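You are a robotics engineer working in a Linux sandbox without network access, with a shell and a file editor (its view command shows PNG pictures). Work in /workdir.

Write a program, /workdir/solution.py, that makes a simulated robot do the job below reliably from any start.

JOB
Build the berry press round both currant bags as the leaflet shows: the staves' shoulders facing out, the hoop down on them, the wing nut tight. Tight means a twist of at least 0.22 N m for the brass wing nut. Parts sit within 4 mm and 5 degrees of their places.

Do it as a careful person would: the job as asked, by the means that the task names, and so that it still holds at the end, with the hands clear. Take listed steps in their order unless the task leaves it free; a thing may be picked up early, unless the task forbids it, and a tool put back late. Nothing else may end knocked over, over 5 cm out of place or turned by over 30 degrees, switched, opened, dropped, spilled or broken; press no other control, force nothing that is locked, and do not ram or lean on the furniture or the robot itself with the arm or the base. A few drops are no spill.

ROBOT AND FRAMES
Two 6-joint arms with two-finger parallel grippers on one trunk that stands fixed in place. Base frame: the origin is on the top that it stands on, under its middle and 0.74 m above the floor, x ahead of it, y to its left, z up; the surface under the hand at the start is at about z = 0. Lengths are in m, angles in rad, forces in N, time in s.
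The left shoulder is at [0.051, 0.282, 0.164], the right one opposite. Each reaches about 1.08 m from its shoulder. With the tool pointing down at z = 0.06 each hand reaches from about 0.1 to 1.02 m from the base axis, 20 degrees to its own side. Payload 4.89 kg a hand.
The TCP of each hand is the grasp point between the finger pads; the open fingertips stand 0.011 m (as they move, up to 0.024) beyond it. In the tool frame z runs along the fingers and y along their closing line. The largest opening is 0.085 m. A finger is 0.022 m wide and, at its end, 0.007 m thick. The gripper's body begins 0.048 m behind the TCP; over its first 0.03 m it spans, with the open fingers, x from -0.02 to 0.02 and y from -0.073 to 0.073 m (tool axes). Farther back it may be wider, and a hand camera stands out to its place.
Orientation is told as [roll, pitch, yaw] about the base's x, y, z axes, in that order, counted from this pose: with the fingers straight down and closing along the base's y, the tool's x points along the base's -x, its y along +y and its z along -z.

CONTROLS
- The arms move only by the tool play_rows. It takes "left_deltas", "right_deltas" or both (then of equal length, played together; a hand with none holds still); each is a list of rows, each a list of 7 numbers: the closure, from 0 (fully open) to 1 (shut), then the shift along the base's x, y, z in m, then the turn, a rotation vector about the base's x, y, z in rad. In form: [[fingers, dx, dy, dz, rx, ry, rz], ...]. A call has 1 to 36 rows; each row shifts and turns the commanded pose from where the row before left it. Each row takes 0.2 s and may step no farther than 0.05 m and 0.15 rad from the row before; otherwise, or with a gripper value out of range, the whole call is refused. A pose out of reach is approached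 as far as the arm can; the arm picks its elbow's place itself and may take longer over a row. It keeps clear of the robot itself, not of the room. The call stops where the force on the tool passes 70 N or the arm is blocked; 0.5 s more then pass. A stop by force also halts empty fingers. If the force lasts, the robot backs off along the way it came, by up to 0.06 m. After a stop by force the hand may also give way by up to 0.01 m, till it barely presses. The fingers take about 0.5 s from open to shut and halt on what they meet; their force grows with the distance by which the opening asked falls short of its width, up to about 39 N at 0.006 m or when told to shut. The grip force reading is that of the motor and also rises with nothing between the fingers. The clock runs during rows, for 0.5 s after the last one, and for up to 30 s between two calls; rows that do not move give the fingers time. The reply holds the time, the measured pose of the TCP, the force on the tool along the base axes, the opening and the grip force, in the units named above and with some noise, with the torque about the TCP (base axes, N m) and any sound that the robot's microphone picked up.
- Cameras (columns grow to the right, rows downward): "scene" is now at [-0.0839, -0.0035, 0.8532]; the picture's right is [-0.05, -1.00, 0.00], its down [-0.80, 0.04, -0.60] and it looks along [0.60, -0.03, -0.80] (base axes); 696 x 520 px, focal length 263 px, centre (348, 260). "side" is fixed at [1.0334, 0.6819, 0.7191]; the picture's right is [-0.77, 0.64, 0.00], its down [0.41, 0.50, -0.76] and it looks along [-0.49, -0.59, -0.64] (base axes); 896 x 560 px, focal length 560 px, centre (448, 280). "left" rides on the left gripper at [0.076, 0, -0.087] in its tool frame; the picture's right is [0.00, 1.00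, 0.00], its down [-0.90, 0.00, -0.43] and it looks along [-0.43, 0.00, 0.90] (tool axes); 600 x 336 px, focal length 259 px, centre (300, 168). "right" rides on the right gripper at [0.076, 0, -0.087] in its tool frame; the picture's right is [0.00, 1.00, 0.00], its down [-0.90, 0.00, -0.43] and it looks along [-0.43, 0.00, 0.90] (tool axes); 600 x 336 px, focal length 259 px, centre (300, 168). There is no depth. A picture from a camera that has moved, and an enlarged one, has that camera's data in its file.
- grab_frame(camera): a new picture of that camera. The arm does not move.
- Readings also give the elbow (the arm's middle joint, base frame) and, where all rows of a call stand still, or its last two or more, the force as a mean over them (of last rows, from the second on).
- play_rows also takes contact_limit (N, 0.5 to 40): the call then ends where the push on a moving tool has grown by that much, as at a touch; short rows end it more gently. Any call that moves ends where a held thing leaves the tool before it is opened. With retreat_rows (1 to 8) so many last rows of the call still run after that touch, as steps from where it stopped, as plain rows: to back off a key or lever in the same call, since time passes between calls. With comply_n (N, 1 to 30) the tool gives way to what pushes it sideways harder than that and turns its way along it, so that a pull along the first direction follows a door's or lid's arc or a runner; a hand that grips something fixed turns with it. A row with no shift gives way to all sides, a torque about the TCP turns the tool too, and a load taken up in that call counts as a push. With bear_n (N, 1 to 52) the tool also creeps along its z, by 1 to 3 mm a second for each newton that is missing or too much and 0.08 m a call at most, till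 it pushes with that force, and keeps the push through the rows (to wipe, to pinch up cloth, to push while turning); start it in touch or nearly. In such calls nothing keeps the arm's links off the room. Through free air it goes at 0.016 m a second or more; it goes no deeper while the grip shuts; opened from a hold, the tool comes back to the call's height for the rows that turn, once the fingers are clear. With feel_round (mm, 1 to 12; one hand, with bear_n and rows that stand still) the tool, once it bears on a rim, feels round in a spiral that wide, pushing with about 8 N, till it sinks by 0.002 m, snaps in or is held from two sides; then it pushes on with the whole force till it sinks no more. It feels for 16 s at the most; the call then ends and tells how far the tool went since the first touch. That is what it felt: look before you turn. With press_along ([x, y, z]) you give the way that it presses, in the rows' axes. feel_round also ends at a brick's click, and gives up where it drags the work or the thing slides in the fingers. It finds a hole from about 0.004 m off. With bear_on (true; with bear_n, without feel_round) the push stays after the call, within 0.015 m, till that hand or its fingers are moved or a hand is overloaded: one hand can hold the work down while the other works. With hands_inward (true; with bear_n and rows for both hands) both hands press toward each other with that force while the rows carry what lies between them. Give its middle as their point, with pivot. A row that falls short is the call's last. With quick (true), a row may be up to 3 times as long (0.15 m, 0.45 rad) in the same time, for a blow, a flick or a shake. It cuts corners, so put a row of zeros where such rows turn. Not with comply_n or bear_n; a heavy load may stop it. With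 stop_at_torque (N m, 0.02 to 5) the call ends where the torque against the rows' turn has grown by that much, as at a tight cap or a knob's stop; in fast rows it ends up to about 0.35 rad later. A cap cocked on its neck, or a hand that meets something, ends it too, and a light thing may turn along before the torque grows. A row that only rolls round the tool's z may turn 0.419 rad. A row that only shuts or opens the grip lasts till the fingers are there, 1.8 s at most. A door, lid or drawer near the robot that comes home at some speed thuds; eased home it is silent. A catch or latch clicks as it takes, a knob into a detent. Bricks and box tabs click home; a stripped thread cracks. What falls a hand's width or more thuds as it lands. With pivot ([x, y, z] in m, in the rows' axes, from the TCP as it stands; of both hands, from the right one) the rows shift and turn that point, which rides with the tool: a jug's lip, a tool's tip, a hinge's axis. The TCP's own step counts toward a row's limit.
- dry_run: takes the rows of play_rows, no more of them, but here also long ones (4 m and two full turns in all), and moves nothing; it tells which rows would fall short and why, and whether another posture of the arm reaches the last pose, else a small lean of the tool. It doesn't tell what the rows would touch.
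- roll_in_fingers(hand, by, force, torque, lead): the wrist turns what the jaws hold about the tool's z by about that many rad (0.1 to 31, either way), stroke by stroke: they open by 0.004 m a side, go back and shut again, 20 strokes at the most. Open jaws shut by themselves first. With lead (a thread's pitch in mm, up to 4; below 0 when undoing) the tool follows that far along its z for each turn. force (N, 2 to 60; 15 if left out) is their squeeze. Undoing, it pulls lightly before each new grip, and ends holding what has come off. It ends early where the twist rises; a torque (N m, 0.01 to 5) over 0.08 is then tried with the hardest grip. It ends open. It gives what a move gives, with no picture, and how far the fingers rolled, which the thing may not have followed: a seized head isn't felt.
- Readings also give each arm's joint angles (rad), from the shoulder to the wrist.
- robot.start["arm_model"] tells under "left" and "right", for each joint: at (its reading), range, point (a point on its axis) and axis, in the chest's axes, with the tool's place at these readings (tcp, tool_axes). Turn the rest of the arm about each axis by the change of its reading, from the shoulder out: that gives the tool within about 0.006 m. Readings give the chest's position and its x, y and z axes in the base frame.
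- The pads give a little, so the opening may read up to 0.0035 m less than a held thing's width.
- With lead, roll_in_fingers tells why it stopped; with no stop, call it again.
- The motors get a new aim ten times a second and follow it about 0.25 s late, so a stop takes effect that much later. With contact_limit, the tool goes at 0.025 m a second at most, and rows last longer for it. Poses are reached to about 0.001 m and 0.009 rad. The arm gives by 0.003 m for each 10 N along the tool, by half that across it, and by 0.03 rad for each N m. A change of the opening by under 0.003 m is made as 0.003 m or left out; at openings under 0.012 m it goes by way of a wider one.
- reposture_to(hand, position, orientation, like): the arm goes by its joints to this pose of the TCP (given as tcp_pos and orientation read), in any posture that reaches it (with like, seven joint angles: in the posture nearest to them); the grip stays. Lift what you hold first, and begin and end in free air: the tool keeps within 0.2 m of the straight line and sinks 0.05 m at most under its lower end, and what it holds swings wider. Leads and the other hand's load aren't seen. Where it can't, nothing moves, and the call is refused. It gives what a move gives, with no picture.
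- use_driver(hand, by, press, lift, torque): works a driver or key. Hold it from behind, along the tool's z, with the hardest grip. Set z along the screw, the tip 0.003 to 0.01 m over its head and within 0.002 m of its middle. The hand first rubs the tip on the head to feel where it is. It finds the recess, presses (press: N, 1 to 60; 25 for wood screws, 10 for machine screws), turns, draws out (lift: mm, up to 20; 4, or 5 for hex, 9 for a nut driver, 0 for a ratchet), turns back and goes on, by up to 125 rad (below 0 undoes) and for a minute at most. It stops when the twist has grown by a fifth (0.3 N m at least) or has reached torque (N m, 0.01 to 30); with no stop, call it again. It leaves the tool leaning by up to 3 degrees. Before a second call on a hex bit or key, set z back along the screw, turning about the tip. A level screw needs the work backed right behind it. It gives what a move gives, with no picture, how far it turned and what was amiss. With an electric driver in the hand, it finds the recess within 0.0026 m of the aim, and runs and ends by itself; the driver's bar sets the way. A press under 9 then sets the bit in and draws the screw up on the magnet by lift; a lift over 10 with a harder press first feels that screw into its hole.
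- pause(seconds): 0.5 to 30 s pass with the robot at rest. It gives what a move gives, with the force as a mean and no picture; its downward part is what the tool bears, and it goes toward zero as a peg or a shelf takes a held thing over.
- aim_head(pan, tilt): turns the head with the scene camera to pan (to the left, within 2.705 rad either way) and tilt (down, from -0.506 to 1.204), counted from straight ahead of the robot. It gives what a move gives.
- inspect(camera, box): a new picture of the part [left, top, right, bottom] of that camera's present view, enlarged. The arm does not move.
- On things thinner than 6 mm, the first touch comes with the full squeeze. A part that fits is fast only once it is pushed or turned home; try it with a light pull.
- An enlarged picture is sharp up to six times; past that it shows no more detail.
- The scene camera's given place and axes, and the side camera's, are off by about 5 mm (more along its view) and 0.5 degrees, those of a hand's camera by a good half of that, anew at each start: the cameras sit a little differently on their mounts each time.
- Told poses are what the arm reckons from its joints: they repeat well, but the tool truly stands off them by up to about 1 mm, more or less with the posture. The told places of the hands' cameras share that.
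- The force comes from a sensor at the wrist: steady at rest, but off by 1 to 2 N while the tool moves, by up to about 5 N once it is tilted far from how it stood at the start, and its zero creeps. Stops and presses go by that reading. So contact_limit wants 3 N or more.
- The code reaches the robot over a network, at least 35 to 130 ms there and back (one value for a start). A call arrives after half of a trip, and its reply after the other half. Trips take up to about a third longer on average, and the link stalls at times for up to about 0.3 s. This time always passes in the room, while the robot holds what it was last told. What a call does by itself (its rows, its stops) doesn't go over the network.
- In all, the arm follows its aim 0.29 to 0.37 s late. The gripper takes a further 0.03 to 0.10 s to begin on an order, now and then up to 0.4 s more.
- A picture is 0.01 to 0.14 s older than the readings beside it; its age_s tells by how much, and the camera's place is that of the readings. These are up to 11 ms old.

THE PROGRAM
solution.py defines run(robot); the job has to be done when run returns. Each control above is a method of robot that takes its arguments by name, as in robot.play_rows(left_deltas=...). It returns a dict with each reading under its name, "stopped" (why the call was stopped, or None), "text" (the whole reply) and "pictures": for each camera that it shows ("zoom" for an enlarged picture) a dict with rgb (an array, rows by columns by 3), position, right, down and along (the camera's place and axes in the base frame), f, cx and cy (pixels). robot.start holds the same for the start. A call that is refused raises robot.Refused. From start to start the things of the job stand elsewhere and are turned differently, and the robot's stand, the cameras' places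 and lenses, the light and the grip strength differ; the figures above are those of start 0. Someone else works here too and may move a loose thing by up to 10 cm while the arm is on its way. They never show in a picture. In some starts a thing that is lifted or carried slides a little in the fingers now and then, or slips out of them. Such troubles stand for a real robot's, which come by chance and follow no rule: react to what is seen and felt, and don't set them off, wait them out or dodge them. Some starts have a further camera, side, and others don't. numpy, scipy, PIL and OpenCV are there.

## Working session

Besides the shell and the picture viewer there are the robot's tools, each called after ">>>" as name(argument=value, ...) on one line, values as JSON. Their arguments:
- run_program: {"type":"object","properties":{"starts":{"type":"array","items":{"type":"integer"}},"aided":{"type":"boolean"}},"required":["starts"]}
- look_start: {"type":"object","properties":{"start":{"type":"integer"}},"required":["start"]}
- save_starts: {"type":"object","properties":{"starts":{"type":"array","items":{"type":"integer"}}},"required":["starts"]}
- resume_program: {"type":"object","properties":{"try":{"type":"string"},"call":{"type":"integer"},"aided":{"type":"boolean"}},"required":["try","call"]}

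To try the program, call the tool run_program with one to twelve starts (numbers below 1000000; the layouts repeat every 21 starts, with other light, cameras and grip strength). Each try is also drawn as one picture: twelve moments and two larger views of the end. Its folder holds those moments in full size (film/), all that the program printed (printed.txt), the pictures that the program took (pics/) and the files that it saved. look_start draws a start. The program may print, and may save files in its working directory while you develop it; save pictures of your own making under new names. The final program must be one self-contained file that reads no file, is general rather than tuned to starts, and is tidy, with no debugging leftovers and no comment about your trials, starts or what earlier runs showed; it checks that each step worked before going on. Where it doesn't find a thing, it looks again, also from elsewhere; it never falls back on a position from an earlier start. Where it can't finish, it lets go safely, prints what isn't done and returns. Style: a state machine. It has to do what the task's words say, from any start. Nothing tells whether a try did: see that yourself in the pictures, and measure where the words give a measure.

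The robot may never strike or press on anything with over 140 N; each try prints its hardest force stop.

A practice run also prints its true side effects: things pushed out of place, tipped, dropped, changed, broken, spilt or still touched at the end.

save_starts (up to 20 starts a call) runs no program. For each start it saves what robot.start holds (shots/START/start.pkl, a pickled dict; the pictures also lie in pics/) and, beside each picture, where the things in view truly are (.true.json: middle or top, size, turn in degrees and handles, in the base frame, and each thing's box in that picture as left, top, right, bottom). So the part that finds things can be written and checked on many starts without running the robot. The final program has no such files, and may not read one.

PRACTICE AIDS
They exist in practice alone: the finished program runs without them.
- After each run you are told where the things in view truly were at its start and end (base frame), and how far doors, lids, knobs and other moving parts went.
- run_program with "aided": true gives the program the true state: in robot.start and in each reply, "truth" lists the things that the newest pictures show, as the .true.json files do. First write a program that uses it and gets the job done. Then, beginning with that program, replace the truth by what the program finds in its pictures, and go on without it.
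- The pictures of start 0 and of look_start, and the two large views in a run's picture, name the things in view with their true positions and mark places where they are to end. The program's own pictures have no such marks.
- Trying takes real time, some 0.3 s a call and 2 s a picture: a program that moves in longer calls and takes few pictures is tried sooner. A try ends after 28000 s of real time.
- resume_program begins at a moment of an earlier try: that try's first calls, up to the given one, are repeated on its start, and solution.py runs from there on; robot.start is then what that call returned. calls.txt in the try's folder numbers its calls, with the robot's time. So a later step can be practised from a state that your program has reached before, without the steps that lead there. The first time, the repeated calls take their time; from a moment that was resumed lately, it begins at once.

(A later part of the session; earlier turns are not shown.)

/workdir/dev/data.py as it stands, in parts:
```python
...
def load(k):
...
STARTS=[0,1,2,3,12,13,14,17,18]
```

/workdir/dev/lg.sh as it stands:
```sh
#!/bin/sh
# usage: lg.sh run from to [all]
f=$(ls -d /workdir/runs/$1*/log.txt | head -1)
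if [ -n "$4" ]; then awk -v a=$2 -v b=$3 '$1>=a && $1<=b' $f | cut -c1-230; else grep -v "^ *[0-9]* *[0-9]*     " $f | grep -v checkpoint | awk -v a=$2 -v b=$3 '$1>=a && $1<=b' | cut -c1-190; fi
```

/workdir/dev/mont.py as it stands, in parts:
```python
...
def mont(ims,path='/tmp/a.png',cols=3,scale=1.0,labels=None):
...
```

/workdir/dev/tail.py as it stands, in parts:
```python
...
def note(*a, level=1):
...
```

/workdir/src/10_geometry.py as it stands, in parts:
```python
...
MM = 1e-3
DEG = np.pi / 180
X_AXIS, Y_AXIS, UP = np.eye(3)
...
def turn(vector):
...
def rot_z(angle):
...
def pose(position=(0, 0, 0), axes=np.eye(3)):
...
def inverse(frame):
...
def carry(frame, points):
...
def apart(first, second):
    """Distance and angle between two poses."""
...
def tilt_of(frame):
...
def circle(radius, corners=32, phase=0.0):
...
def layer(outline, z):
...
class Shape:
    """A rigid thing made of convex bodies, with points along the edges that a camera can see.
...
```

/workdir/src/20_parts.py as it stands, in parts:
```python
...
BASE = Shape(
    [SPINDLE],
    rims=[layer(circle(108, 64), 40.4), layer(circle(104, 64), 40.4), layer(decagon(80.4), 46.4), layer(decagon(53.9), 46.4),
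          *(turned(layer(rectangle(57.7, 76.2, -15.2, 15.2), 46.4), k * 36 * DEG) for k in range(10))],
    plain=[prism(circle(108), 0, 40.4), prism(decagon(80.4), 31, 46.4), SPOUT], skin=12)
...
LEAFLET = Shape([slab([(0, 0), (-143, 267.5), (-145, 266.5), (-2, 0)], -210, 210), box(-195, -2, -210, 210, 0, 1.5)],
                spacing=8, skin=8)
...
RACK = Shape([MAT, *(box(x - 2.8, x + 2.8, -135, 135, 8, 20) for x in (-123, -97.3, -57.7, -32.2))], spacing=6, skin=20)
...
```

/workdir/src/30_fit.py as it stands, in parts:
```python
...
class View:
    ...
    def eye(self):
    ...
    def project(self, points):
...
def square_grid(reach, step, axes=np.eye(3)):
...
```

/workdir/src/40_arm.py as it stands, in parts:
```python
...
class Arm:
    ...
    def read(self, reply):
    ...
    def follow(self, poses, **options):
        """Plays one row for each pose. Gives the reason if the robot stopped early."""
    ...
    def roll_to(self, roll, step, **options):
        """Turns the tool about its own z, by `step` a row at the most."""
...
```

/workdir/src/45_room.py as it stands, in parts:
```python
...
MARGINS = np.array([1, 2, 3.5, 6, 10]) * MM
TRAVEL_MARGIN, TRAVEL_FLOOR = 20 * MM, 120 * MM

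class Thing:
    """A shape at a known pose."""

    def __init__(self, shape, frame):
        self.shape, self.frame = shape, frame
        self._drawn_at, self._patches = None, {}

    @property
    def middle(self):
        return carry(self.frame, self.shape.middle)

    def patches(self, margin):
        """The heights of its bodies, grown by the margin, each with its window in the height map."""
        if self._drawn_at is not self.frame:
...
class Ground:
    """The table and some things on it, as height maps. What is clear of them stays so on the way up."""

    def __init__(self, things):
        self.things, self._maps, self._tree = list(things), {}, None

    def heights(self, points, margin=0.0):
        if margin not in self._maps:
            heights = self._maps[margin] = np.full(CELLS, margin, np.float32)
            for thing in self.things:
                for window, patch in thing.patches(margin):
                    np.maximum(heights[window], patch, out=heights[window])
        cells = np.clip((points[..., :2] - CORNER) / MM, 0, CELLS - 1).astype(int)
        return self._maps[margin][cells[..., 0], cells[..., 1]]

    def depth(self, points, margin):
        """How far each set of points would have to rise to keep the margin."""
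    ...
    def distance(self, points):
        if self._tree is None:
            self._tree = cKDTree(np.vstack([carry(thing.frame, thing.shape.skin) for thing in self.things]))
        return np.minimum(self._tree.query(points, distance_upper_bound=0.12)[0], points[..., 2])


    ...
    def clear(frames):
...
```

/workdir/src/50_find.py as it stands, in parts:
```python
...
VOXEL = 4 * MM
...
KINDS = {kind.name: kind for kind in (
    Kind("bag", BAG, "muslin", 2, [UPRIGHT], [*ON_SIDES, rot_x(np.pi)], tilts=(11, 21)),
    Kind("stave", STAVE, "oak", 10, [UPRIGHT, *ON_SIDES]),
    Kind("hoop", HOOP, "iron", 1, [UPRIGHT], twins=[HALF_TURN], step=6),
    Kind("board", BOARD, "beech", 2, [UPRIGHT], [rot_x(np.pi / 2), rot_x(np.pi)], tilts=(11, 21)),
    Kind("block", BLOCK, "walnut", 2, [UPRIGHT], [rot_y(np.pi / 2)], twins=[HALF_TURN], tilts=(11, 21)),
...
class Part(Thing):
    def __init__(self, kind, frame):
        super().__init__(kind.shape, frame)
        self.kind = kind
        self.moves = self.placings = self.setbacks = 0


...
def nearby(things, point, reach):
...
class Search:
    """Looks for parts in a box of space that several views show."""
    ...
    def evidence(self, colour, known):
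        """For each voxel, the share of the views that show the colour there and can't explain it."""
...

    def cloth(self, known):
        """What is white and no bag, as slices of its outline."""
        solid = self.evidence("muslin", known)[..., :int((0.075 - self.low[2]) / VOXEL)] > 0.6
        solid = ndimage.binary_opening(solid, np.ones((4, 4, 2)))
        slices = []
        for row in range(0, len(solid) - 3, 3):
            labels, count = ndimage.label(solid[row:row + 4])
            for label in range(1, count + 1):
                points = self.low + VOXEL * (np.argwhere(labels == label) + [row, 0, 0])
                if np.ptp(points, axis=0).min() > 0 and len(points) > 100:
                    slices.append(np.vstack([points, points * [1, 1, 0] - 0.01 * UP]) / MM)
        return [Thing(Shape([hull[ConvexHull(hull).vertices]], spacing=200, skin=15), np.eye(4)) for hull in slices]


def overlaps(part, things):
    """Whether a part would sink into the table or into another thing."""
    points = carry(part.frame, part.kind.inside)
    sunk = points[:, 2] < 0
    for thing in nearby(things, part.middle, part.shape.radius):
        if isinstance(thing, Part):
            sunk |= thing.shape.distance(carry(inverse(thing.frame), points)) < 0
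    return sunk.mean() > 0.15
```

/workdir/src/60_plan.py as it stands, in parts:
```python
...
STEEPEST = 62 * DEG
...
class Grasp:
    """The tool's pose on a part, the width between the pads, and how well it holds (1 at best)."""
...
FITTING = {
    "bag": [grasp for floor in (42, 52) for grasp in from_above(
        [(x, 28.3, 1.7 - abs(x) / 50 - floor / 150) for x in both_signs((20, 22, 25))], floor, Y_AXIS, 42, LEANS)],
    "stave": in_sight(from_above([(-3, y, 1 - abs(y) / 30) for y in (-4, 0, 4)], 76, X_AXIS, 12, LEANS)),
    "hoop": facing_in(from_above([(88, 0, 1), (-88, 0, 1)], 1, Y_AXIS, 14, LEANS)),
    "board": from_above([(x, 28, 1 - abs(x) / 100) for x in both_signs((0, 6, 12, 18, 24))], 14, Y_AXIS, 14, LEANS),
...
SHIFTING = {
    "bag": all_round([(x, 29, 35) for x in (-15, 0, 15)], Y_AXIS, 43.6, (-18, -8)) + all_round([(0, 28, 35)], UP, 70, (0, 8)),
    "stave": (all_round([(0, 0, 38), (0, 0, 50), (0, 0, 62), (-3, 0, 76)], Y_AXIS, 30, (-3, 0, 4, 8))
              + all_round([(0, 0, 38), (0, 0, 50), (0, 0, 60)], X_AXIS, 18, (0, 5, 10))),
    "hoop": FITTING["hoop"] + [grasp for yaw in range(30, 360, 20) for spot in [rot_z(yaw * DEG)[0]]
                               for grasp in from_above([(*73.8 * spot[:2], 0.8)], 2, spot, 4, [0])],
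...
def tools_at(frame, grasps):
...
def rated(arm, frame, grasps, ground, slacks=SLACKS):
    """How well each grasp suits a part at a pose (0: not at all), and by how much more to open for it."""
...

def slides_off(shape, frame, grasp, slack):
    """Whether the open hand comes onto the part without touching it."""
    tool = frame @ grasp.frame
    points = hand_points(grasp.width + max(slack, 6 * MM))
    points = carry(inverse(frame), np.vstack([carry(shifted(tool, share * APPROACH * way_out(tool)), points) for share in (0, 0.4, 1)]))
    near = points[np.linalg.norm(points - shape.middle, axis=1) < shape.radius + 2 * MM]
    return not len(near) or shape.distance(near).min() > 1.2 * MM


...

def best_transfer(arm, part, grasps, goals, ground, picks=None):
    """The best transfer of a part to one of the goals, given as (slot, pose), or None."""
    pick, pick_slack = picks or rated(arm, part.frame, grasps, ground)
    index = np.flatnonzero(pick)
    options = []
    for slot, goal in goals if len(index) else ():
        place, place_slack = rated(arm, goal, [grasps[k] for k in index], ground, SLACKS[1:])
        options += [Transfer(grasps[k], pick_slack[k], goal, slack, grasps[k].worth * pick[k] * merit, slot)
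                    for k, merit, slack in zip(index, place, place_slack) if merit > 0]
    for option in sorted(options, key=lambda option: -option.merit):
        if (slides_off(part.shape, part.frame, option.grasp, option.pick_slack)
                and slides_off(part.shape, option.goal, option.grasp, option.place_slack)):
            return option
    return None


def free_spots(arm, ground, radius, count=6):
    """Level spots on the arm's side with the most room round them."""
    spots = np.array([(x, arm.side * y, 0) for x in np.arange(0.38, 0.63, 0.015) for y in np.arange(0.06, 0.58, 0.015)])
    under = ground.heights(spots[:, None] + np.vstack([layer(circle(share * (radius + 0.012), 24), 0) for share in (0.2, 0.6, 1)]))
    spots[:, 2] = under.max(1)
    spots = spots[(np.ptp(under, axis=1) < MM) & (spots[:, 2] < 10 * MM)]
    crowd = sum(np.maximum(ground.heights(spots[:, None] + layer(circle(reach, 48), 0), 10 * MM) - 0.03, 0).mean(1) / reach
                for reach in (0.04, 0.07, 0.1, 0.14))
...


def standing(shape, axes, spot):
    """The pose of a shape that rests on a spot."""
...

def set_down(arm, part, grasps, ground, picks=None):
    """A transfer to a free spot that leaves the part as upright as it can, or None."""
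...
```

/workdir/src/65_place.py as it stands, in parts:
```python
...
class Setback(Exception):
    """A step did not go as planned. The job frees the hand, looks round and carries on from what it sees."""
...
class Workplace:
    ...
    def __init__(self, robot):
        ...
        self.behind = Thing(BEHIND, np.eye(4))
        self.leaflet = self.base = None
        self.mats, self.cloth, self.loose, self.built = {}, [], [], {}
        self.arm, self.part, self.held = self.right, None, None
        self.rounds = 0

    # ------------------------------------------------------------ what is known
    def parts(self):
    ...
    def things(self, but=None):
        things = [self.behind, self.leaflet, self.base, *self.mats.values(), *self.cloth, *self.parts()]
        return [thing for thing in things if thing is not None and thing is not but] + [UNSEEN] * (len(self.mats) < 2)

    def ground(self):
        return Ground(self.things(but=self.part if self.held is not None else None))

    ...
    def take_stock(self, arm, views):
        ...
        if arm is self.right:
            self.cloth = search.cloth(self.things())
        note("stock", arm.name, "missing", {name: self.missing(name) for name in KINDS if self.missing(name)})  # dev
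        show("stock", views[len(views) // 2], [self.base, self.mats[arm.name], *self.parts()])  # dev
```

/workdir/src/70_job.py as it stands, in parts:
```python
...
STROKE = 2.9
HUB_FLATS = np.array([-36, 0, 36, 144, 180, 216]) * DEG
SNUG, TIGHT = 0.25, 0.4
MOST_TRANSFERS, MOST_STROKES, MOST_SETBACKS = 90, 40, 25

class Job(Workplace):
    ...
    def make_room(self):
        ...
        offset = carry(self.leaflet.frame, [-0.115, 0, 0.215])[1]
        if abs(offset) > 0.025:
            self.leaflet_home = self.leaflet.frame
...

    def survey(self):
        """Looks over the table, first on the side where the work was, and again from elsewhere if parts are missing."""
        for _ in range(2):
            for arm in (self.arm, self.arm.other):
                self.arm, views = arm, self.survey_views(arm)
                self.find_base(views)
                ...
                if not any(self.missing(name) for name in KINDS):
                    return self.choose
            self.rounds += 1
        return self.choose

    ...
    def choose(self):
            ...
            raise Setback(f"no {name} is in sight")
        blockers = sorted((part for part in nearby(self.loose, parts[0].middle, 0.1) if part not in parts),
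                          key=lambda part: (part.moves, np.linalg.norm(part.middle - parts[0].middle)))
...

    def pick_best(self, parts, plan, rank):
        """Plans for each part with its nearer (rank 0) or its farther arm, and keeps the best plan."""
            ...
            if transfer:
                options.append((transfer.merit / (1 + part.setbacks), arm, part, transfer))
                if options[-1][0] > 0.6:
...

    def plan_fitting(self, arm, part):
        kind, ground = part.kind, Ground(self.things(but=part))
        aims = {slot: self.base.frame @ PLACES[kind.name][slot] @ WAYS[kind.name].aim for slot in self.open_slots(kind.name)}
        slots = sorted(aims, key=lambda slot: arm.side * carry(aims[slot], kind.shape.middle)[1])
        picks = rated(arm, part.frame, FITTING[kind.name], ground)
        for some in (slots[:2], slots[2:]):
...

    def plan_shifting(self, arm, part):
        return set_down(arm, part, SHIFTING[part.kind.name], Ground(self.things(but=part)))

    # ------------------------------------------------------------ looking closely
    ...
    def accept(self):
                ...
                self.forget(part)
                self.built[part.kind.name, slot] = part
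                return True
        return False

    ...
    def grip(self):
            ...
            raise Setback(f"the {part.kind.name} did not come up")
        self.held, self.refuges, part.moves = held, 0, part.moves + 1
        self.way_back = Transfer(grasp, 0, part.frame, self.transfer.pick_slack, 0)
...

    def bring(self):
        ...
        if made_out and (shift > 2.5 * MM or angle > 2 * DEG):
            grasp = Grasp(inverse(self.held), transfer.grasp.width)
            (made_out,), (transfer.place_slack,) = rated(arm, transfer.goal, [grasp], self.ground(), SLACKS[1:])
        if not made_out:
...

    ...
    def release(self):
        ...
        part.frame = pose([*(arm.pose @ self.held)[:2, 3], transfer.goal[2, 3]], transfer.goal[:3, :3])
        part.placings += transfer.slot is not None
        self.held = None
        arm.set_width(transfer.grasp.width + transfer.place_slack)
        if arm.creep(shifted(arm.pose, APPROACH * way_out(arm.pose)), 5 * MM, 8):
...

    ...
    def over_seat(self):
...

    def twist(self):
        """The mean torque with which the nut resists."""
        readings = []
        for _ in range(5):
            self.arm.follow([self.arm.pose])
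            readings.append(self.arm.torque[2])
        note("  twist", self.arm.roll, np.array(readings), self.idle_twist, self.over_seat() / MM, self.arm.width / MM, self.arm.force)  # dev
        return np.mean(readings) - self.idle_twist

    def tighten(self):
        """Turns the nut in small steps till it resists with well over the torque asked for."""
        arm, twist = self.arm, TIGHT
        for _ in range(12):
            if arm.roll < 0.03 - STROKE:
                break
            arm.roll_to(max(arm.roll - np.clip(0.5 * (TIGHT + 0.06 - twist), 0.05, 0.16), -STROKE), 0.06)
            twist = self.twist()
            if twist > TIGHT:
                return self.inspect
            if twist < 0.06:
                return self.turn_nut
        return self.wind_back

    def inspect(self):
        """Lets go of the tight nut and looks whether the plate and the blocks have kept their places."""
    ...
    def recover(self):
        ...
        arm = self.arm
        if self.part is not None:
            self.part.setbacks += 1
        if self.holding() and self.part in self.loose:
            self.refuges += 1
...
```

View /tmp/a.png

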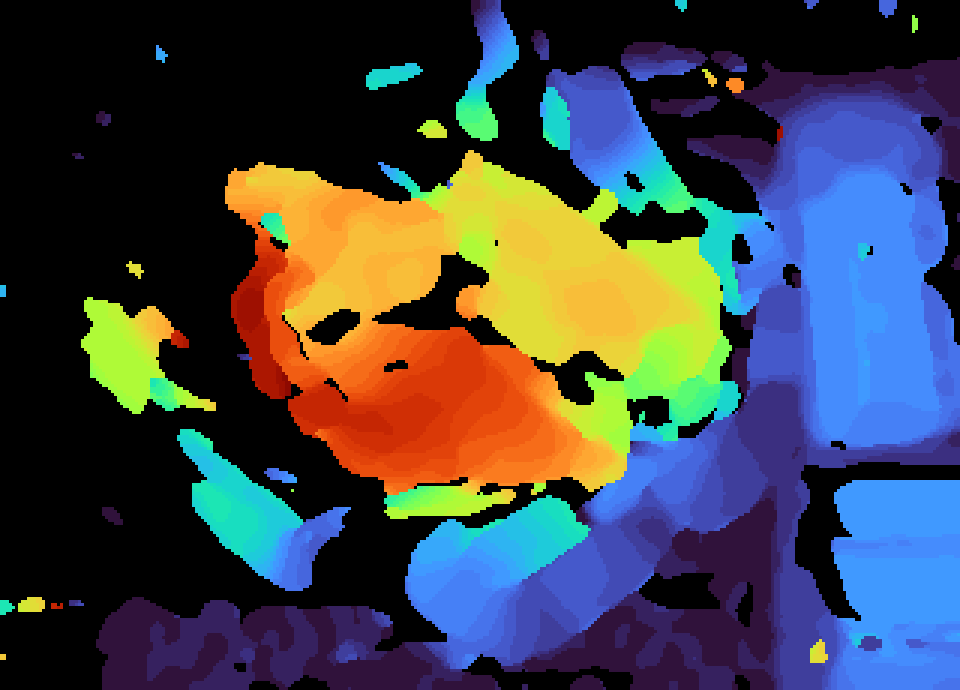

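```bash
cd /workdir; for s in 0 1 3; do grep -E "stroke|twist|final" runs/017_start$s/log.txt | tail -22 | cut -c1-170; done
```

```text
 615   775   stroke 1 [468.9 -11.7 179.1] -2.89 [-4.1 -2.7 2.2] [0.05 -0.03 0.02] 30.4 False
 623   787   stroke 2 [468.3 -13.1 178.0] -2.89 [-0.4 0.2 2.5] [0.02 -0.06 0.03] 30.4 False
 631   800   stroke 3 [468.8 -11.9 176.4] -2.91 [-3.3 -2.9 3] [0.08 -0.07 0.03] 30.4 False
 639   812   stroke 4 [469.2 -11.5 174.4] -2.9 [-3.3 -3.3 3.2] [0.22 0.08 0.02] 30.4 False
 647   822   stroke 5 [468.2 -12.8 173.2] -2.9 [0.2 -2.9 2.5] [0.11 0 0.03] 30.4 False
 655   843   stroke 6 [468.6 -11.5 171.4] -2.91 [0.1 -4.9 2.1] [0.15 -0.21 -0.01] 30.4 False
 663   853   stroke 7 [469.9 -11.9 171.0] 1.79 [0.1 0.1 0.1] [-0.2 -0.35 -0.32] 30.4 True
 669   864   twist 1.76 [0.27 0.2 0.19 0.18 0.14] -0.02 0.849 30.4 [-1.4 0.8 0.9]
 675   875   twist 1.65 [0.4 0.33 0.27 0.22 0.22] -0.02 0.65 30.4 [-1.7 1.4 2.4]
 681   885   twist 1.57 [0.52 0.43 0.39 0.32 0.31] -0.02 0.549 30.9 [0.4 -0.3 -0.1]
 687   891   final hoop 0 0.778 0.54 0.333
 687   891   final board 1 0.706 0.958 0.99
 687   891   final board 0 0.736 0.683 1.21
 687   891   final block 0 0.684 2.15 0.984
 687   891   final block 1 0.703 2 1.27
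 687   891   final plate 0 0.785 1.1 0.134
 718   975   stroke 1 [440.9 -59.2 178.1] -2.9 [4.5 1.7 2.5] [-0.02 0.2 0.03] 30.5 False
 726   985   stroke 2 [441.3 -58.3 176.9] -2.9 [5.6 2.5 1.4] [0.04 -0.02 0.02] 30.5 False
 734   998   stroke 3 [441.2 -59.3 174.8] -2.9 [2.9 5 2.7] [-0.03 0.01 0.02] 30.5 False
 742  1011   stroke 4 [440.9 -59.3 173.3] -2.89 [3 3.1 2] [-0.03 0.12 0.04] 30.5 False
 750  1027   stroke 5 [441.9 -58.1 171.9] -2.89 [2.8 3.1 2.8] [-0.03 0.02 0.02] 30.5 False
 758  1048   stroke 6 [440.9 -60 169.8] -2.9 [3 6.1 2.2] [0.15 0.02 0.01] 30.5 False
 766  1062   stroke 7 [441.0 -57.1 168.9] -0.25 [2.4 -0.9 0.6] [-0.01 0.12 -0.21] 30.5 True
 772  1070   twist -0.288 [0.25 0.16 0.21 0.08 0.07] -0.01 -1.14 30.5 [0.3 0.2 1.6]
 778  1079   twist -0.437 [0.27 0.23 0.24 0.2 0.17] -0.01 -1.25 31.5 [0.7 -1.3 0.4]
 784  1088   twist -0.541 [0.48 0.4 0.38 0.32 0.29] -0.01 -1.24 31.5 [1.7 -0.9 0.4]
 790  1097   twist -0.595 [0.52 0.46 0.46 0.39 0.35] -0.01 -1.25 31.5 [0.1 0.5 1.8]
 796  1104   final hoop 0 0.725 1.15 0.319
 796  1104   final board 1 0.686 1.73 0.225
 796  1104   final board 0 0.627 0.517 0.689
 796  1104   final block 0 0.569 1.07 1.04
 796  1104   final block 1 0.735 1.29 0.852
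 796  1104   final plate 0 0.749 0.688 1.02
 667   824   stroke 1 [478.5 80.9 178.0] -2.91 [2.3 2.8 2.4] [0.08 -0.03 0.05] 30.4 False
 675   836   stroke 2 [477.8 82.4 176.8] -2.89 [-0.5 -1 -0.1] [0.05 -0.2 0.06] 30.4 False
 683   849   stroke 3 [478.5 81.1 175.1] -2.91 [2.3 2.1 2.6] [0.11 -0.21 0.06] 30.4 False
 691   862   stroke 4 [478.3 81.2 173.3] -2.9 [2.3 2.8 2.7] [0.03 0.02 0.04] 30.4 False
 699   877   stroke 5 [478.2 82.3 172.0] -2.89 [-2.1 2.1 2.6] [-0.08 -0.13 0.06] 30.4 False
 707   897   stroke 6 [478.1 81 170.3] -2.9 [1.6 2.9 3] [0.17 -0.03 0.03] 30.4 False
 715   907   stroke 7 [476.7 80.5 170.0] 1.84 [0.1 -0.5 0.6] [0.11 -0.08 -0.23] 30.4 True
 721   915   twist 1.81 [0.33 0.3 0.22 0.18 0.14] 0.03 0.0448 30.4 [0.5 -1.8 0.2]
 727   923   twist 1.69 [0.48 0.39 0.31 0.27 0.25] 0.03 0.145 30.8 [-0.4 -0.4 0.5]
 733   930   twist 1.61 [0.45 0.33 0.27 0.24 0.2] 0.03 -0.0556 31.2 [-0.6 0 0.5]
 739   936   twist 1.52 [0.56 0.56 0.46 0.42 0.36] 0.03 0.0435 31.7 [2.4 0.6 0.3]
 745   942   final hoop 0 0.8 1.08 0.226
 745   942   final board 0 0.748 2.4 0.595
 745   942   final board 1 0.696 2.52 5.26
 745   942   final block 0 0.741 2.79 1.06
 745   942   final block 1 0.732 1.61 1.41
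 745   942   final plate 0 0.802 0.217 1.82
```

```bash
cd /workdir && dev/lg.sh 017_start0 662 682 all | cut -c1-150 | grep -v "^ *[0-9]* *[0-9]*   twist"; dev/lg.sh 017_start1 765 791 all | cut -c1-150 | grep -v "right 1 \|left 1 {} at.*XX"| grep -v twist | awk 'NR<8 || /left [2-9]|right [2-9]/'; dev/lg.sh 017_start3 714 740 all | cut -c1-150 | grep -v twist | awk 'NR<5 || /left [2-9]|right [2-9]/'
```

```text
 662   850     left 3 {} at [468.7 -11.8 199.8] roll 2.74 F [0.1 -0.3 0.2] T [-0.05 -0.32 0.04] w 30.4 None
 663   853     left 35 {'bear_n': 3, 'stop_at_torque': 0.25} at [469.3 -11.6 199.5] roll 1.79 F [0.1 0.1 0.1] T [-0.2 -0.35 -0.32] w 30.4 stopped in r
 663   853   stroke 7 [469.9 -11.9 171.0] 1.79 [0.1 0.1 0.1] [-0.2 -0.35 -0.32] 30.4 True
 663   853 checkpoint tight 19
 664   855     left 1 {} at [469.3 -11.6 199.5] roll 1.77 F [0.9 -1 0] T [-0.19 -0.22 0.46] w 30.4 None
 665   857     left 1 {} at [469.3 -11.6 199.5] roll 1.77 F [-1 0.3 2.6] T [0.27 0.27 0.27] w 30.4 None
 666   859     left 1 {} at [469.3 -11.6 199.4] roll 1.77 F [1.7 -0.8 0] T [-0.03 0.07 0.2] w 30.4 None
 667   860     left 1 {} at [469.3 -11.6 199.4] roll 1.76 F [-1.7 1.2 2.3] T [0.03 0.09 0.19] w 30.4 None
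 668   862     left 1 {} at [469.3 -11.6 199.4] roll 1.76 F [1.7 -1.3 0.1] T [0.25 0.36 0.18] w 30.4 None
 669   864     left 1 {} at [469.3 -11.6 199.3] roll 1.76 F [-1.4 0.8 0.9] T [-0.12 -0.18 0.14] w 30.4 None
 670   866     left 3 {} at [469.4 -11.6 199.3] roll 1.66 F [0.9 -0.5 0.1] T [0.09 0.24 0.61] w 30.4 None
 671   868     left 1 {} at [469.4 -11.6 199.2] roll 1.65 F [-1.3 1 1.9] T [0.09 0.29 0.4] w 30.4 None
 672   870     left 1 {} at [469.4 -11.6 199.2] roll 1.65 F [-1.7 1.1 2] T [-0.01 0.11 0.33] w 30.4 None
 673   872     left 1 {} at [469.4 -11.6 199.2] roll 1.65 F [1.9 -1.2 -0.1] T [0.18 0.33 0.27] w 30.4 None
 674   873     left 1 {} at [469.4 -11.6 199.1] roll 1.65 F [1.7 -0.9 0] T [-0.14 -0.21 0.22] w 30.4 None
 675   875     left 1 {} at [469.4 -11.6 199.1] roll 1.65 F [-1.7 1.4 2.4] T [0.02 0.16 0.22] w 30.4 None
 676   877     left 2 {} at [469.4 -11.6 199.0] roll 1.58 F [0.7 -0.5 0.1] T [0.18 0.28 0.65] w 30.4 None
 677   879     left 1 {} at [469.4 -11.6 199.0] roll 1.58 F [-2.3 1 1.9] T [-0.02 -0.07 0.52] w 30.4 None
 678   880     left 1 {} at [469.5 -11.6 199.0] roll 1.57 F [0.3 0.2 0.1] T [-0.48 -0.43 0.43] w 30.9 None
 679   882     left 1 {} at [469.3 -11.5 199.0] roll 1.57 F [-0.9 1 1.8] T [0.02 0.23 0.39] w 30.9 None
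 680   884     left 1 {} at [469.3 -11.5 199.0] roll 1.57 F [0.5 -0.4 0.2] T [-0.22 -0.25 0.32] w 30.9 None
 681   885     left 1 {} at [469.3 -11.5 199.0] roll 1.57 F [0.4 -0.3 -0.1] T [0.21 0.3 0.31] w 30.9 None
 682   886     left 3 {} at [469.4 -11.8 199.6] roll 1.56 F [0.2 0.3 -0.6] T [-0.07 0.02 -0.01] w 46 None
 765  1055     left 3 {} at [440.5 -58.3 199.0] roll 2.75 F [1 3.2 0.9] T [0.07 0.02 -0.03] w 30.5 None
 766  1062     left 35 {'bear_n': 3, 'stop_at_torque': 0.25} at [440.5 -58.3 197.8] roll -0.25 F [2.4 -0.9 0.6] T [-0.01 0.12 -0.21] w 30.5 stopped in
 766  1062   stroke 7 [441.0 -57.1 168.9] -0.25 [2.4 -0.9 0.6] [-0.01 0.12 -0.21] 30.5 True
 766  1062 checkpoint tight 19
 767  1063     left 1 {} at [440.4 -58.1 197.8] roll -0.28 F [0.4 0.3 1.2] T [-0.02 0.16 0.37] w 30.5 None
 768  1065     left 1 {} at [440.4 -58.1 197.8] roll -0.283 F [0.3 0 1.1] T [0.03 0.06 0.25] w 30.5 None
 769  1066     left 1 {} at [440.4 -58.1 197.8] roll -0.286 F [0.7 -0.2 1.4] T [0.01 0.31 0.16] w 30.5 None
 773  1072     left 3 {} at [440.5 -58.2 197.7] roll -0.431 F [1.3 -0.8 0.3] T [-0.05 0.18 0.39] w 31.5 None
 779  1081     left 2 {} at [440.5 -58.2 197.7] roll -0.531 F [0.8 -0.6 0.2] T [-0.01 0.2 0.64] w 31.5 None
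 791  1098     left 3 {} at [440.6 -58.2 197.7] roll -0.604 F [0.6 -0.2 0.2] T [0.01 0.1 -0.01] w 46.5 None
 714   904     left 3 {} at [478.0 80.9 198.4] roll 2.75 F [2.9 -0.1 0.8] T [-0.03 -0.06 -0.01] w 30.4 None
 715   907     left 35 {'bear_n': 3, 'stop_at_torque': 0.25} at [477.2 80.6 198.1] roll 1.84 F [0.1 -0.5 0.6] T [0.11 -0.08 -0.23] w 30.4 stopped in r
 715   907   stroke 7 [476.7 80.5 170.0] 1.84 [0.1 -0.5 0.6] [0.11 -0.08 -0.23] 30.4 True
 715   907 checkpoint tight 19
 722   917     left 3 {} at [477.1 80.5 198.2] roll 1.7 F [-0.4 -1.1 0.4] T [0.11 -0.03 0.6] w 30.8 None
 728   924     left 2 {} at [477.0 80.6 198.1] roll 1.62 F [-0.3 -0.7 0.6] T [0.08 -0.05 0.53] w 31.2 None
 734   931     left 2 {} at [477.2 81.2 198.1] roll 1.53 F [0.9 0.8 0.3] T [0.12 -0.06 0.72] w 31.7 None
 740   937     left 3 {} at [477.3 80 198.0] roll 1.51 F [-0.4 -0.7 0.2] T [0.09 -0.08 0.01] w 46 None
```

```bash
cd /workdir && cut -c1-60 runs/016_start12/printed.txt | grep -E "^(still|fast|step|open|shut|back)" | awk '{printf "%s %s %s | ", $1,$3,$7; if (NR%6==0) print ""}'
```

```text
still 2.901 0.01 | still 2.901 0.01 | still 2.901 0.02 | fast 1.291 0.02 | step 1.266 0.03 | step 1.237 -0.01 | 
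step 1.200 0.03 | step 1.178 -0.04 | step 1.144 0.07 | step 1.117 0.07 | step 1.086 0.01 | step 1.058 0.10 | 
step 1.024 0.04 | step 0.999 0.02 | step 0.966 0.11 | step 0.937 0.08 | step 0.911 0.03 | step 0.876 0.18 | 
step 0.853 0.22 | step 0.820 0.28 | step 0.791 0.24 | step 0.760 0.14 | step 0.732 0.19 | step 0.705 0.26 | 
step 0.676 0.31 | step 0.645 0.13 | step 0.616 0.38 | step 0.587 0.34 | step 0.558 0.56 | step 0.529 0.47 | 
step 0.497 0.49 | step 0.471 0.62 | step 0.440 0.44 | step 0.411 0.56 | step 0.384 0.65 | step 0.357 0.49 | 
step 0.322 0.87 | still 0.319 0.44 | still 0.317 0.75 | open 0.305 0.02 | shut 0.313 0.36 | back 0.323 -0.02 | 
back 0.339 -0.04 | back 0.367 0.05 | back 0.388 0.03 | back 0.409 0.04 | back 0.429 0.10 | back 0.449 -0.14 | 
back 0.463 0.07 | back 0.475 -0.24 | back 0.494 -0.19 | back 0.511 -0.38 | back 0.534 -0.40 | back 0.550 -0.49 | 
back 0.575 -0.49 | back 0.589 -0.47 | back 0.613 -0.46 | back 0.634 -0.43 | back 0.650 -0.44 | back 0.674 -0.37 | 
back 0.691 -0.34 | back 0.716 -0.33 | back 0.736 -0.34 | back 0.759 -0.30 | back 0.775 -0.25 | back 0.796 -0.23 | 
```

```bash
cd /workdir && python - <<'EOF'
import re
def sub(path, old, new):
    s=open(path).read(); assert s.count(old)==1,(path,old[:60],s.count(old)); open(path,'w').write(s.replace(old,new))
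R='src/45_room.py'
sub(R,'''    """A shape at a known pose."""

    def __init__(self, shape, frame):
        self.shape, self.frame = shape, frame
''','''    """A shape at a known pose. `soft` tells how much more than others it may be brushed."""

    def __init__(self, shape, frame, soft=1):
        self.shape, self.frame, self.soft = shape, frame, soft
''')
sub(R,'''    """The table and some things on it, as height maps. What is clear of them stays so on the way up."""

    def __init__(self, things):
        self.things, self._maps, self._tree = list(things), {}, None
''','''    """The table and some things on it, as height maps. What is clear of them stays so on the way up.

    `give` takes that much off the things, for moves that go by touch where no way is quite clear.
    """

    def __init__(self, things, give=0.0):
        self.things, self.give, self._maps, self._tree = list(things), give, {}, None
''')
sub(R,"thing.patches(margin):","thing.patches(margin - self.give * thing.soft):")
sub(R,"return np.minimum(self._tree.query(points, distance_upper_bound=0.12)[0], points[..., 2])","return np.minimum(self._tree.query(points, distance_upper_bound=0.12)[0] + 3 * self.give, points[..., 2])")
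sub(R,"TRAVEL_MARGIN, TRAVEL_FLOOR = 20 * MM, 120 * MM","TRAVEL_MARGIN, TRAVEL_FLOOR, BOLD = 20 * MM, 120 * MM, 2 * MM")

F='src/50_find.py'
s=open(F).read(); a=s.index('    def cloth(self, known):'); b=s.index('def overlaps')
s=s[:a]+'''    def cloth(self, known):
        """The largest white heap that is no bag, or None."""
        tall = [thing for thing in known if carry(thing.frame, thing.shape.corners)[:, 2].max() > 0.045]
        solid = self.evidence("muslin", tall)[..., :int((0.1 - self.low[2]) / VOXEL)] > 0.6
        labels, count = ndimage.label(ndimage.binary_opening(solid, np.ones((4, 4, 2))))
        sizes = np.bincount(labels.ravel())[1:]
        if not count or sizes.max() < 3000:
            return None
        points = self.low + VOXEL * np.argwhere(labels == sizes.argmax() + 1)
        points = np.vstack([points, points * [1, 1, 0] - 0.03 * UP]) / MM
        return Thing(Shape([points[ConvexHull(points).vertices]], spacing=200, skin=15), np.eye(4), soft=8)


'''+s[b:]
s=s.replace("        self.moves = self.placings = self.setbacks = 0\n","        self.placings, self.parked, self.failed_grasps = 0, False, []\n")
open(F,'w').write(s)

P='src/60_plan.py'
sub(P,'''def slides_off(''','''def pick_rating(arm, part, grasps, ground):
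    """Rates grasps where a part is now. Those near one that has failed on it count less."""
    merit, slack = rated(arm, part.frame, grasps, ground)
    for k in np.flatnonzero(merit):
        alike = sum(np.dot(apart(grasps[k].frame, failed.frame), (1 / 0.02, 1 / 0.6)) < 1 for failed in part.failed_grasps)
        merit[k] *= grasps[k].worth * 0.5 ** alike
    return merit, slack


def slides_off(''')
sub(P,'''def best_transfer(arm, part, grasps, goals, ground, picks=None):
    """The best transfer of a part to one of the goals, given as (slot, pose), or None."""
    pick, pick_slack = picks or rated(arm, part.frame, grasps, ground)
''','''def best_transfer(arm, part, grasps, goals, ground, picks):
    """The best transfer of a part to one of the goals, given as (slot, pose), or None."""
    pick, pick_slack = picks
''')
sub(P,"grasps[k].worth * pick[k] * merit, slot)","pick[k] * merit, slot)")
sub(P,'''    spots = np.array([(x, arm.side * y, 0) for x in np.arange(0.38, 0.63, 0.015) for y in np.arange(0.06, 0.58, 0.015)])
    under = ground.heights(spots[:, None] + np.vstack([layer(circle(share * (radius + 0.012), 24), 0) for share in (0.2, 0.6, 1)]))
''','''    spots = np.array([(x, arm.side * y, 0) for x in np.arange(0.38, 0.65 - radius, 0.015) for y in np.arange(0.06, 0.58, 0.015)])
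    disc = square_grid(radius + 0.012, 4 * MM)
    under = ground.heights(spots[:, None] + disc[np.linalg.norm(disc, axis=1) < radius + 0.012])
''')
s=open(P).read(); a=s.index('def set_down')
s=s[:a]+'''def suit(grasps, rest):
    """Which grasps can set a part down on a rest."""
    tools = tools_at(pose(axes=rest), grasps)
    return (-tools[:, 2, 2] > np.cos(STEEPEST)) & (np.abs(tools[:, 2, 1]) < 0.2)


def onward_grasps(kind, rest):
    """The grasps that take a part on from a rest: into the press if it is upright, else to a more upright rest."""
    if rest[2, 2] > 0.9:
        return FITTING[kind.name]
    grasps = SHIFTING[kind.name]
    useful = np.any([suit(grasps, other) for other in kind.rests if other[2, 2] > rest[2, 2] + 0.5], axis=0)
    return list(itertools.compress(grasps, useful & suit(grasps, rest)))


def set_down(arm, part, grasps, ground, picks):
    """A transfer to a free spot that leaves the part as upright as it can, and easy to take on from there, or None."""
    for rest in sorted(part.kind.rests, key=lambda rest: -rest[2, 2]):
        merit, onward = picks[0] * suit(grasps, rest), onward_grasps(part.kind, rest)
        merit[np.argsort(-merit)[40:]] = 0
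        radius = np.linalg.norm(carry(standing(part.shape, rest, np.zeros(3)), part.shape.corners)[:, :2], axis=1).max()
        for spot in free_spots(arm, ground, radius) if merit.any() and onward else ():
            goals = [standing(part.shape, rot_z(yaw * DEG) @ rest, spot) for yaw in range(0, 360, 30)]
            promises = [rated(arm, goal, onward, ground)[0].max() for goal in goals]
            goals = [(None, goal) for goal, promise in zip(goals, promises) if promise > 0.7 * max(promises)]
            transfer = best_transfer(arm, part, grasps, goals, ground, (merit, picks[1]))
            if transfer:
                return transfer
    return None
'''
open(P,'w').write(s)

W='src/65_place.py'
sub(W,'''        self.leaflet = self.base = None
        self.mats, self.cloth, self.loose, self.built = {}, [], [], {}''','''        self.leaflet = self.base = self.cloth = None
        self.mats, self.loose, self.built = {}, [], {}''')
sub(W,"        self.rounds = 0\n","        self.rounds, self.give = 0, 0.0\n")
sub(W,"self.base, *self.mats.values(), *self.cloth, *self.parts()]","self.base, self.cloth, *self.mats.values(), *self.parts()]")
sub(W,"return Ground(self.things(but=self.part if self.held is not None else None))","return Ground(self.things(but=self.part if self.held is not None else None), self.give)")
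sub(W,"self.cloth = search.cloth(self.things())","self.cloth = search.cloth(self.things(but=self.cloth))")
sub(W,"[self.base, self.mats[arm.name], *self.parts()])","[self.base, self.mats[arm.name], *self.parts(), *filter(None, [self.cloth])])")

J='src/70_job.py'
sub(J,"SNUG, TIGHT = 0.25, 0.4\nMOST_TRANSFERS, MOST_STROKES, MOST_SETBACKS = 90, 40, 25","SNUG, TIGHT = 0.25, 0.37\nMOST_TRANSFERS, MOST_STROKES, MOST_SETBACKS = 80, 40, 10")
sub(J,"if abs(offset) > 0.025:","if abs(offset) > 0.01:")
sub(J,'''        for _ in range(2):
            for arm in (self.arm, self.arm.other):''','''        for _ in range(2):
            self.rounds += bool(self.mats)
            for arm in (self.arm, self.arm.other):''')
sub(J,'''                    return self.choose
            self.rounds += 1
''','''                    return self.choose
''')
s=open(J).read(); a=s.index('        blockers = sorted('); b=s.index('    def pick_best')
s=s[:a]+'''        strays = [part for part in self.loose if np.linalg.norm((part.middle - self.base.frame[:3, 3])[:2]) < 0.11]
        blockers = sorted((part for part in nearby(self.loose, parts[0].middle, 0.1) if part not in parts),
                          key=lambda part: np.linalg.norm(part.middle - parts[0].middle))
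        fit_in, shift = self.plan_fitting, self.plan_shifting
        urgent = [([part for part in strays if part in parts], fit_in), (strays, shift)]
        for stage in (urgent, [(parts, fit_in), (parts, shift), (blockers, shift)]):
            for self.give, (candidates, plan), rank in itertools.product((0.0, BOLD), stage, (0, 1)):
                if self.pick_best(candidates, plan, rank):
                    note("==", self.part.kind.name, self.transfer.slot, self.arm.name, self.part.middle, "merit", self.transfer.merit, self.transfer.pick_slack / MM, self.transfer.place_slack / MM, "give", self.give, "t", self.arm.reply["clock"])  # dev
                    return self.approach
        raise Setback(f"no {name} can be reached")

'''+s[b:]
open(J,'w').write(s)
sub(J,"transfer.merit / (1 + part.setbacks)","transfer.merit / (1 + len(part.failed_grasps))")
sub(J,"kind, ground = part.kind, Ground(self.things(but=part))","kind, ground = part.kind, Ground(self.things(but=part), self.give)")
sub(J,"picks = rated(arm, part.frame, FITTING[kind.name], ground)","picks = pick_rating(arm, part, FITTING[kind.name], ground)")
sub(J,'''        return set_down(arm, part, SHIFTING[part.kind.name], Ground(self.things(but=part)))
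''','''        grasps, ground = SHIFTING[part.kind.name], Ground(self.things(but=part), self.give)
        return None if part.parked else set_down(arm, part, grasps, ground, pick_rating(arm, part, grasps, ground))
''')
sub(J,'''                self.built[part.kind.name, slot] = part
                return True''','''                self.built[part.kind.name, slot], self.setbacks = part, 0
                return True''')
sub(J,"self.held, self.refuges, part.moves = held, 0, part.moves + 1","self.held, self.refuges = held, 0")
sub(J,'''            grasp = Grasp(inverse(self.held), transfer.grasp.width)
            (made_out,)''','''            grasp, self.give = Grasp(inverse(self.held), transfer.grasp.width), BOLD
            (made_out,)''')
sub(J,'''        part.placings += transfer.slot is not None
''','''        part.placings += transfer.slot is not None
        part.parked = transfer.slot is None and tilt_of(transfer.goal) < DEG
''')
sub(J,'''        if self.part is not None:
            self.part.setbacks += 1
''','''        if self.part is not None:
            self.part.failed_grasps.append(self.transfer.grasp)
''')
s=open(J).read(); a=s.index('    def twist(self):'); b=s.index('    def inspect')
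s=s[:a]+'''    def twist(self):
        """The mean torque with which the nut resists, just after a turn."""
        readings = [self.arm.torque[2]]
        for _ in range(2):
            self.arm.follow([self.arm.pose])
            readings.append(self.arm.torque[2])
        note("  twist", self.arm.roll, np.array(readings), self.idle_twist, self.over_seat() / MM, self.arm.width / MM, self.arm.force)  # dev
        return np.mean(readings) - self.idle_twist

    def tighten(self):
        """Turns the nut in small steps till it resists with well over the torque asked for."""
        arm = self.arm
        for _ in range(12):
            if arm.roll < 0.03 - STROKE:
                break
            arm.roll_to(max(arm.roll - 0.09, -STROKE), 0.05)
            twist = self.twist()
            if twist > TIGHT:
                return self.inspect
            if twist < 0.06:
                return self.turn_nut
        return self.wind_back

'''+s[b:]
open(J,'w').write(s)
EOF
./build.sh && python dev/names.py; cat dev/findtest.py dev/plantest.py dev/data.py
```

```text
2122 solution.py
unused globals ['SHOWN', 'json', 'run']
unused attrs ['__getattr__', 'persistent_id', 'persistent_load']
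unknown attrs ['FULL', '__dict__']
exec(open('/workdir/dev/data.py').read())
ks=[int(a) for a in sys.argv[1:]] or STARTS
for k in ks:
    D=load(k); known=[Thing(LEAFLET,D['S']['leaflet']),Thing(BASE,D['cal']['right'][0])]
    ims=[]
    for h,s,names in (('right',-1,('bag','stave','plate')),('left',1,('nut','hoop','board','block'))):
        vs=D['views'][h]
        if len(vs)<3: continue
        t=time.time()
        shape=RACK if s<0 else TRAY
        sc,F=locate(vs,shape,pose([0.51,0.31*s,0]),0.13,range(-12,13,2)); known.append(Thing(shape,F))
        print(k,h,'mat',round(edge_score(vs,shape,F),2),F[:2,3],round(time.time()-t,1))
        S=Search(vs,[0.2,min(s*0.74,-s*0.1),-0.008],[0.72,max(s*0.74,-s*0.1),0.12])
        for n in names:
          if not os.environ.get('ONLY') or n in os.environ['ONLY']:
            t=time.time(); LOG.clear()
            f=S.find(KINDS[n],KINDS[n].count,known)
            if len(f)<KINDS[n].count: f+=S.find(KINDS[n],KINDS[n].count-len(f),known+f,True)
            known+=f
            errs=[]
            for p in f:
                tr=[x for x in D['truth'] if n in x['name']]
                if tr:
                    d=min((p.middle-x['centre'] for x in tr),key=np.linalg.norm); errs.append(round(np.linalg.norm(d)*1e3,1))
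            print('  ',n,len(f),round(time.time()-t,1),[l[1:] for l in LOG],'err',[float(e) for e in errs])
        if s<0: t=time.time(); cl=S.cloth(known); known+=cl; print('   cloth',len(cl),round(time.time()-t,1))
        ims.append(overlay(vs[2],[(t.shape,t.frame) for t in known if t.shape is not LEAFLET],k=1))
    pickle.dump([(getattr(t,'kind',None) and t.kind.name,t.frame) for t in known],open(f'/workdir/dev/found{k}.pkl','wb'))
    cv2.imwrite(f'/workdir/pics/find{k}.png',np.vstack(ims)[...,::-1])
exec(open('/workdir/dev/data.py').read())
class FA:
    def __init__(s,side): s.side=side; s.pose=pose([0.34,0.56*side,0.48],DOWN)
L,R=FA(1),FA(-1); L.other,R.other=R,L
SL={'bag':[pose([0,0,31*MM],a)@pose([0,1.5*MM,0]) for a in (UPRIGHT,HALF_TURN)],
'stave':[pose(axes=rot_z(k*36*DEG))@pose([67*MM,0,31*MM]) for k in range(10)],
'hoop':[pose([0,0,.105])],'board':[pose([0,0,.101],a) for a in (UPRIGHT,HALF_TURN)],
'block':[pose([x,0,.129],rot_z(np.pi/2)) for x in (-.025,.025)],'plate':[pose([0,0,.153])],'nut':[pose([0,0,.197])]}
for k in [int(a) for a in sys.argv[1:]]:
    F=pickle.load(open(f'/workdir/dev/found{k}.pkl','rb'))
    fixed=[Thing(LEAFLET,F[0][1]),Thing(BASE,F[1][1]),Thing(RACK,F[2][1]),Thing(BEHIND,np.eye(4))]
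    B=F[1][1]; B=B@pose(axes=rot_z(36*DEG*round((90-heading(B[:,0])/DEG)/36))); fixed[1].frame=B
    loose=[Part(KINDS[n],f) for n,f in F if n]; built=[]
    print('start',k)
    for n in KINDS:
        arm=R if n in('bag','stave','plate') else L
        slots=list(range(len(SL[n])))
        while slots:
            t=time.time(); res=[]
            for p in loose:
                if p.kind.name!=n: continue
                g=Ground(fixed+built+[q for q in loose if q is not p])
                tr=best_transfer(arm,p,FITTING[n],[(s,B@SL[n][s]@pose(axes=tw)) for s in slots[:2] for tw in p.kind.twins],g)
                if tr: res.append((tr.merit,p,tr))
                if tr and tr.merit>0.45: break
            if not res:
                for p in loose:
                    if p.kind.name!=n: continue
                    g=Ground(fixed+built+[q for q in loose if q is not p])
                    tr=set_down(arm,p,g)
                    if tr: print('  ',n,'regrasp',round(tr.merit,2),tr.goal[:3,3],round(time.time()-t,1)); p.frame=tr.goal; break
                else: print('   STUCK',n); break
                p.n=getattr(p,'n',0)+1
                if p.n>2: print('LOOP'); break
                continue
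            m,p,tr=max(res,key=first)
            T=tr.goal@tr.grasp.frame
            print('  ',n,tr.slot,round(m,2),'lean',round(np.arccos(-T[2,2])/DEG),'cam',('up' if T[2,0]>0.01 else 'low'),tr.pick_slack,tr.place_slack,round(time.time()-t,1))
            slots.remove(tr.slot); loose.remove(p); p.frame=tr.goal; built.append(p)
exec(open('/workdir/dev/lib.py').read())
import os
def load(k):
    f=sorted(glob.glob(f'/workdir/runs/*_start{k}/survey.pkl'))[-1]; S=pickle.load(open(f,'rb'))
    c=f.replace('survey.pkl','cal.pkl')
    mk=lambda r,m=np.eye(4): View(r['pic'],m,[(fingers(85),r['pose'])])
    if not os.path.exists(c):
        vs=[mk(r) for r in S['right']['survey'][-3:]]
        sc,B=max((slide(vs,BASE,pose([0.48,0,0],rot_z(y*DEG)),square_grid(0.16,0.004),0.004) for y in range(0,36,4)),key=lambda t:t[0])
        out={}
        for h in ('right','left'):
            vs=[mk(r) for r in S[h]['base']]
            F,m=calibrate(vs,BASE,B); out[h]=(F,m)
            print(k,h,len(vs),F[:2,3],round(heading(F[:,0])/DEG,2),m[:3,3]*1e3,turn_vector(m[:3,:3])/DEG,round(edge_score(vs,BASE,F),2))
        pickle.dump(out,open(c,'wb'))
    cal=pickle.load(open(c,'rb'))
    T=json.load(open(f'/workdir/shots/{k}/pics/000_scene.true.json'))['things']
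    return dict(S=S,cal=cal,truth=T,views={h:[mk(r,cal[h][1]) for r in S[h]['survey']] for h in ('right','left')},close={h:[mk(r,cal[h][1]) for r in S[h]['base']] for h in ('right','left')})
STARTS=[0,1,2,3,12,13,14,17,18]
```

```bash
cd /workdir && cat > dev/t1.py <<'EOF'
exec(open('/workdir/dev/data.py').read())
sys.path.insert(0,'/workdir/dev')
from mont import mont
ims=[]
for k in STARTS:
    D=load(k); F=pickle.load(open(f'/workdir/dev/found{k}.pkl','rb')); vs=D['views']['right']
    known=[Thing(LEAFLET,F[0][1]),Thing(BASE,F[1][1]),Thing(RACK,F[2][1])]+[Part(KINDS[n],f) for n,f in F if n]
    S=Search(vs,[0.2,-0.74,-0.008],[0.72,0.14,0.12]); t=time.time(); c=S.cloth(known)
    print(k,len(vs),c and (c.shape.corners.min(0),c.shape.corners.max(0),len(c.shape.solids[0].planes)),time.time()-t)
    im=vs[0].rgb.copy()
    if c:
        P=c.shape.corners.copy(); P[:,2]=np.maximum(P[:,2],0)
        cv2.polylines(im,[cv2.convexHull(vs[0].project(P).astype(np.int32))],True,(0,255,0),2)
    ims.append(im[:400,:700])
mont(ims,cols=3,scale=0.7)
EOF
python dev/t1.py
```

```text
0 5 (array([ 0.236, -0.696, -0.03 ]), array([ 0.42 , -0.464,  0.096]), 168) 0.1448841094970703
1 1 None 0.03173255920410156
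2 5 (array([ 0.232, -0.644, -0.03 ]), array([ 0.424, -0.412,  0.096]), 173) 0.13566064834594727
3 5 (array([ 0.236, -0.588, -0.03 ]), array([ 0.424, -0.364,  0.096]), 175) 0.13457417488098145
12 5 (array([ 0.236, -0.7  , -0.03 ]), array([ 0.424, -0.464,  0.096]), 167) 0.159942626953125
13 5 (array([ 0.232, -0.588, -0.03 ]), array([ 0.416, -0.364,  0.096]), 167) 0.1365957260131836
14 5 (array([ 0.236, -0.7  , -0.03 ]), array([ 0.424, -0.464,  0.096]), 174) 0.1332693099975586
17 5 (array([ 0.236, -0.588, -0.03 ]), array([ 0.424, -0.364,  0.096]), 181) 0.1315011978149414
18 5 (array([ 0.232, -0.74 , -0.03 ]), array([ 0.42 , -0.512,  0.096]), 107) 0.11883401870727539
```

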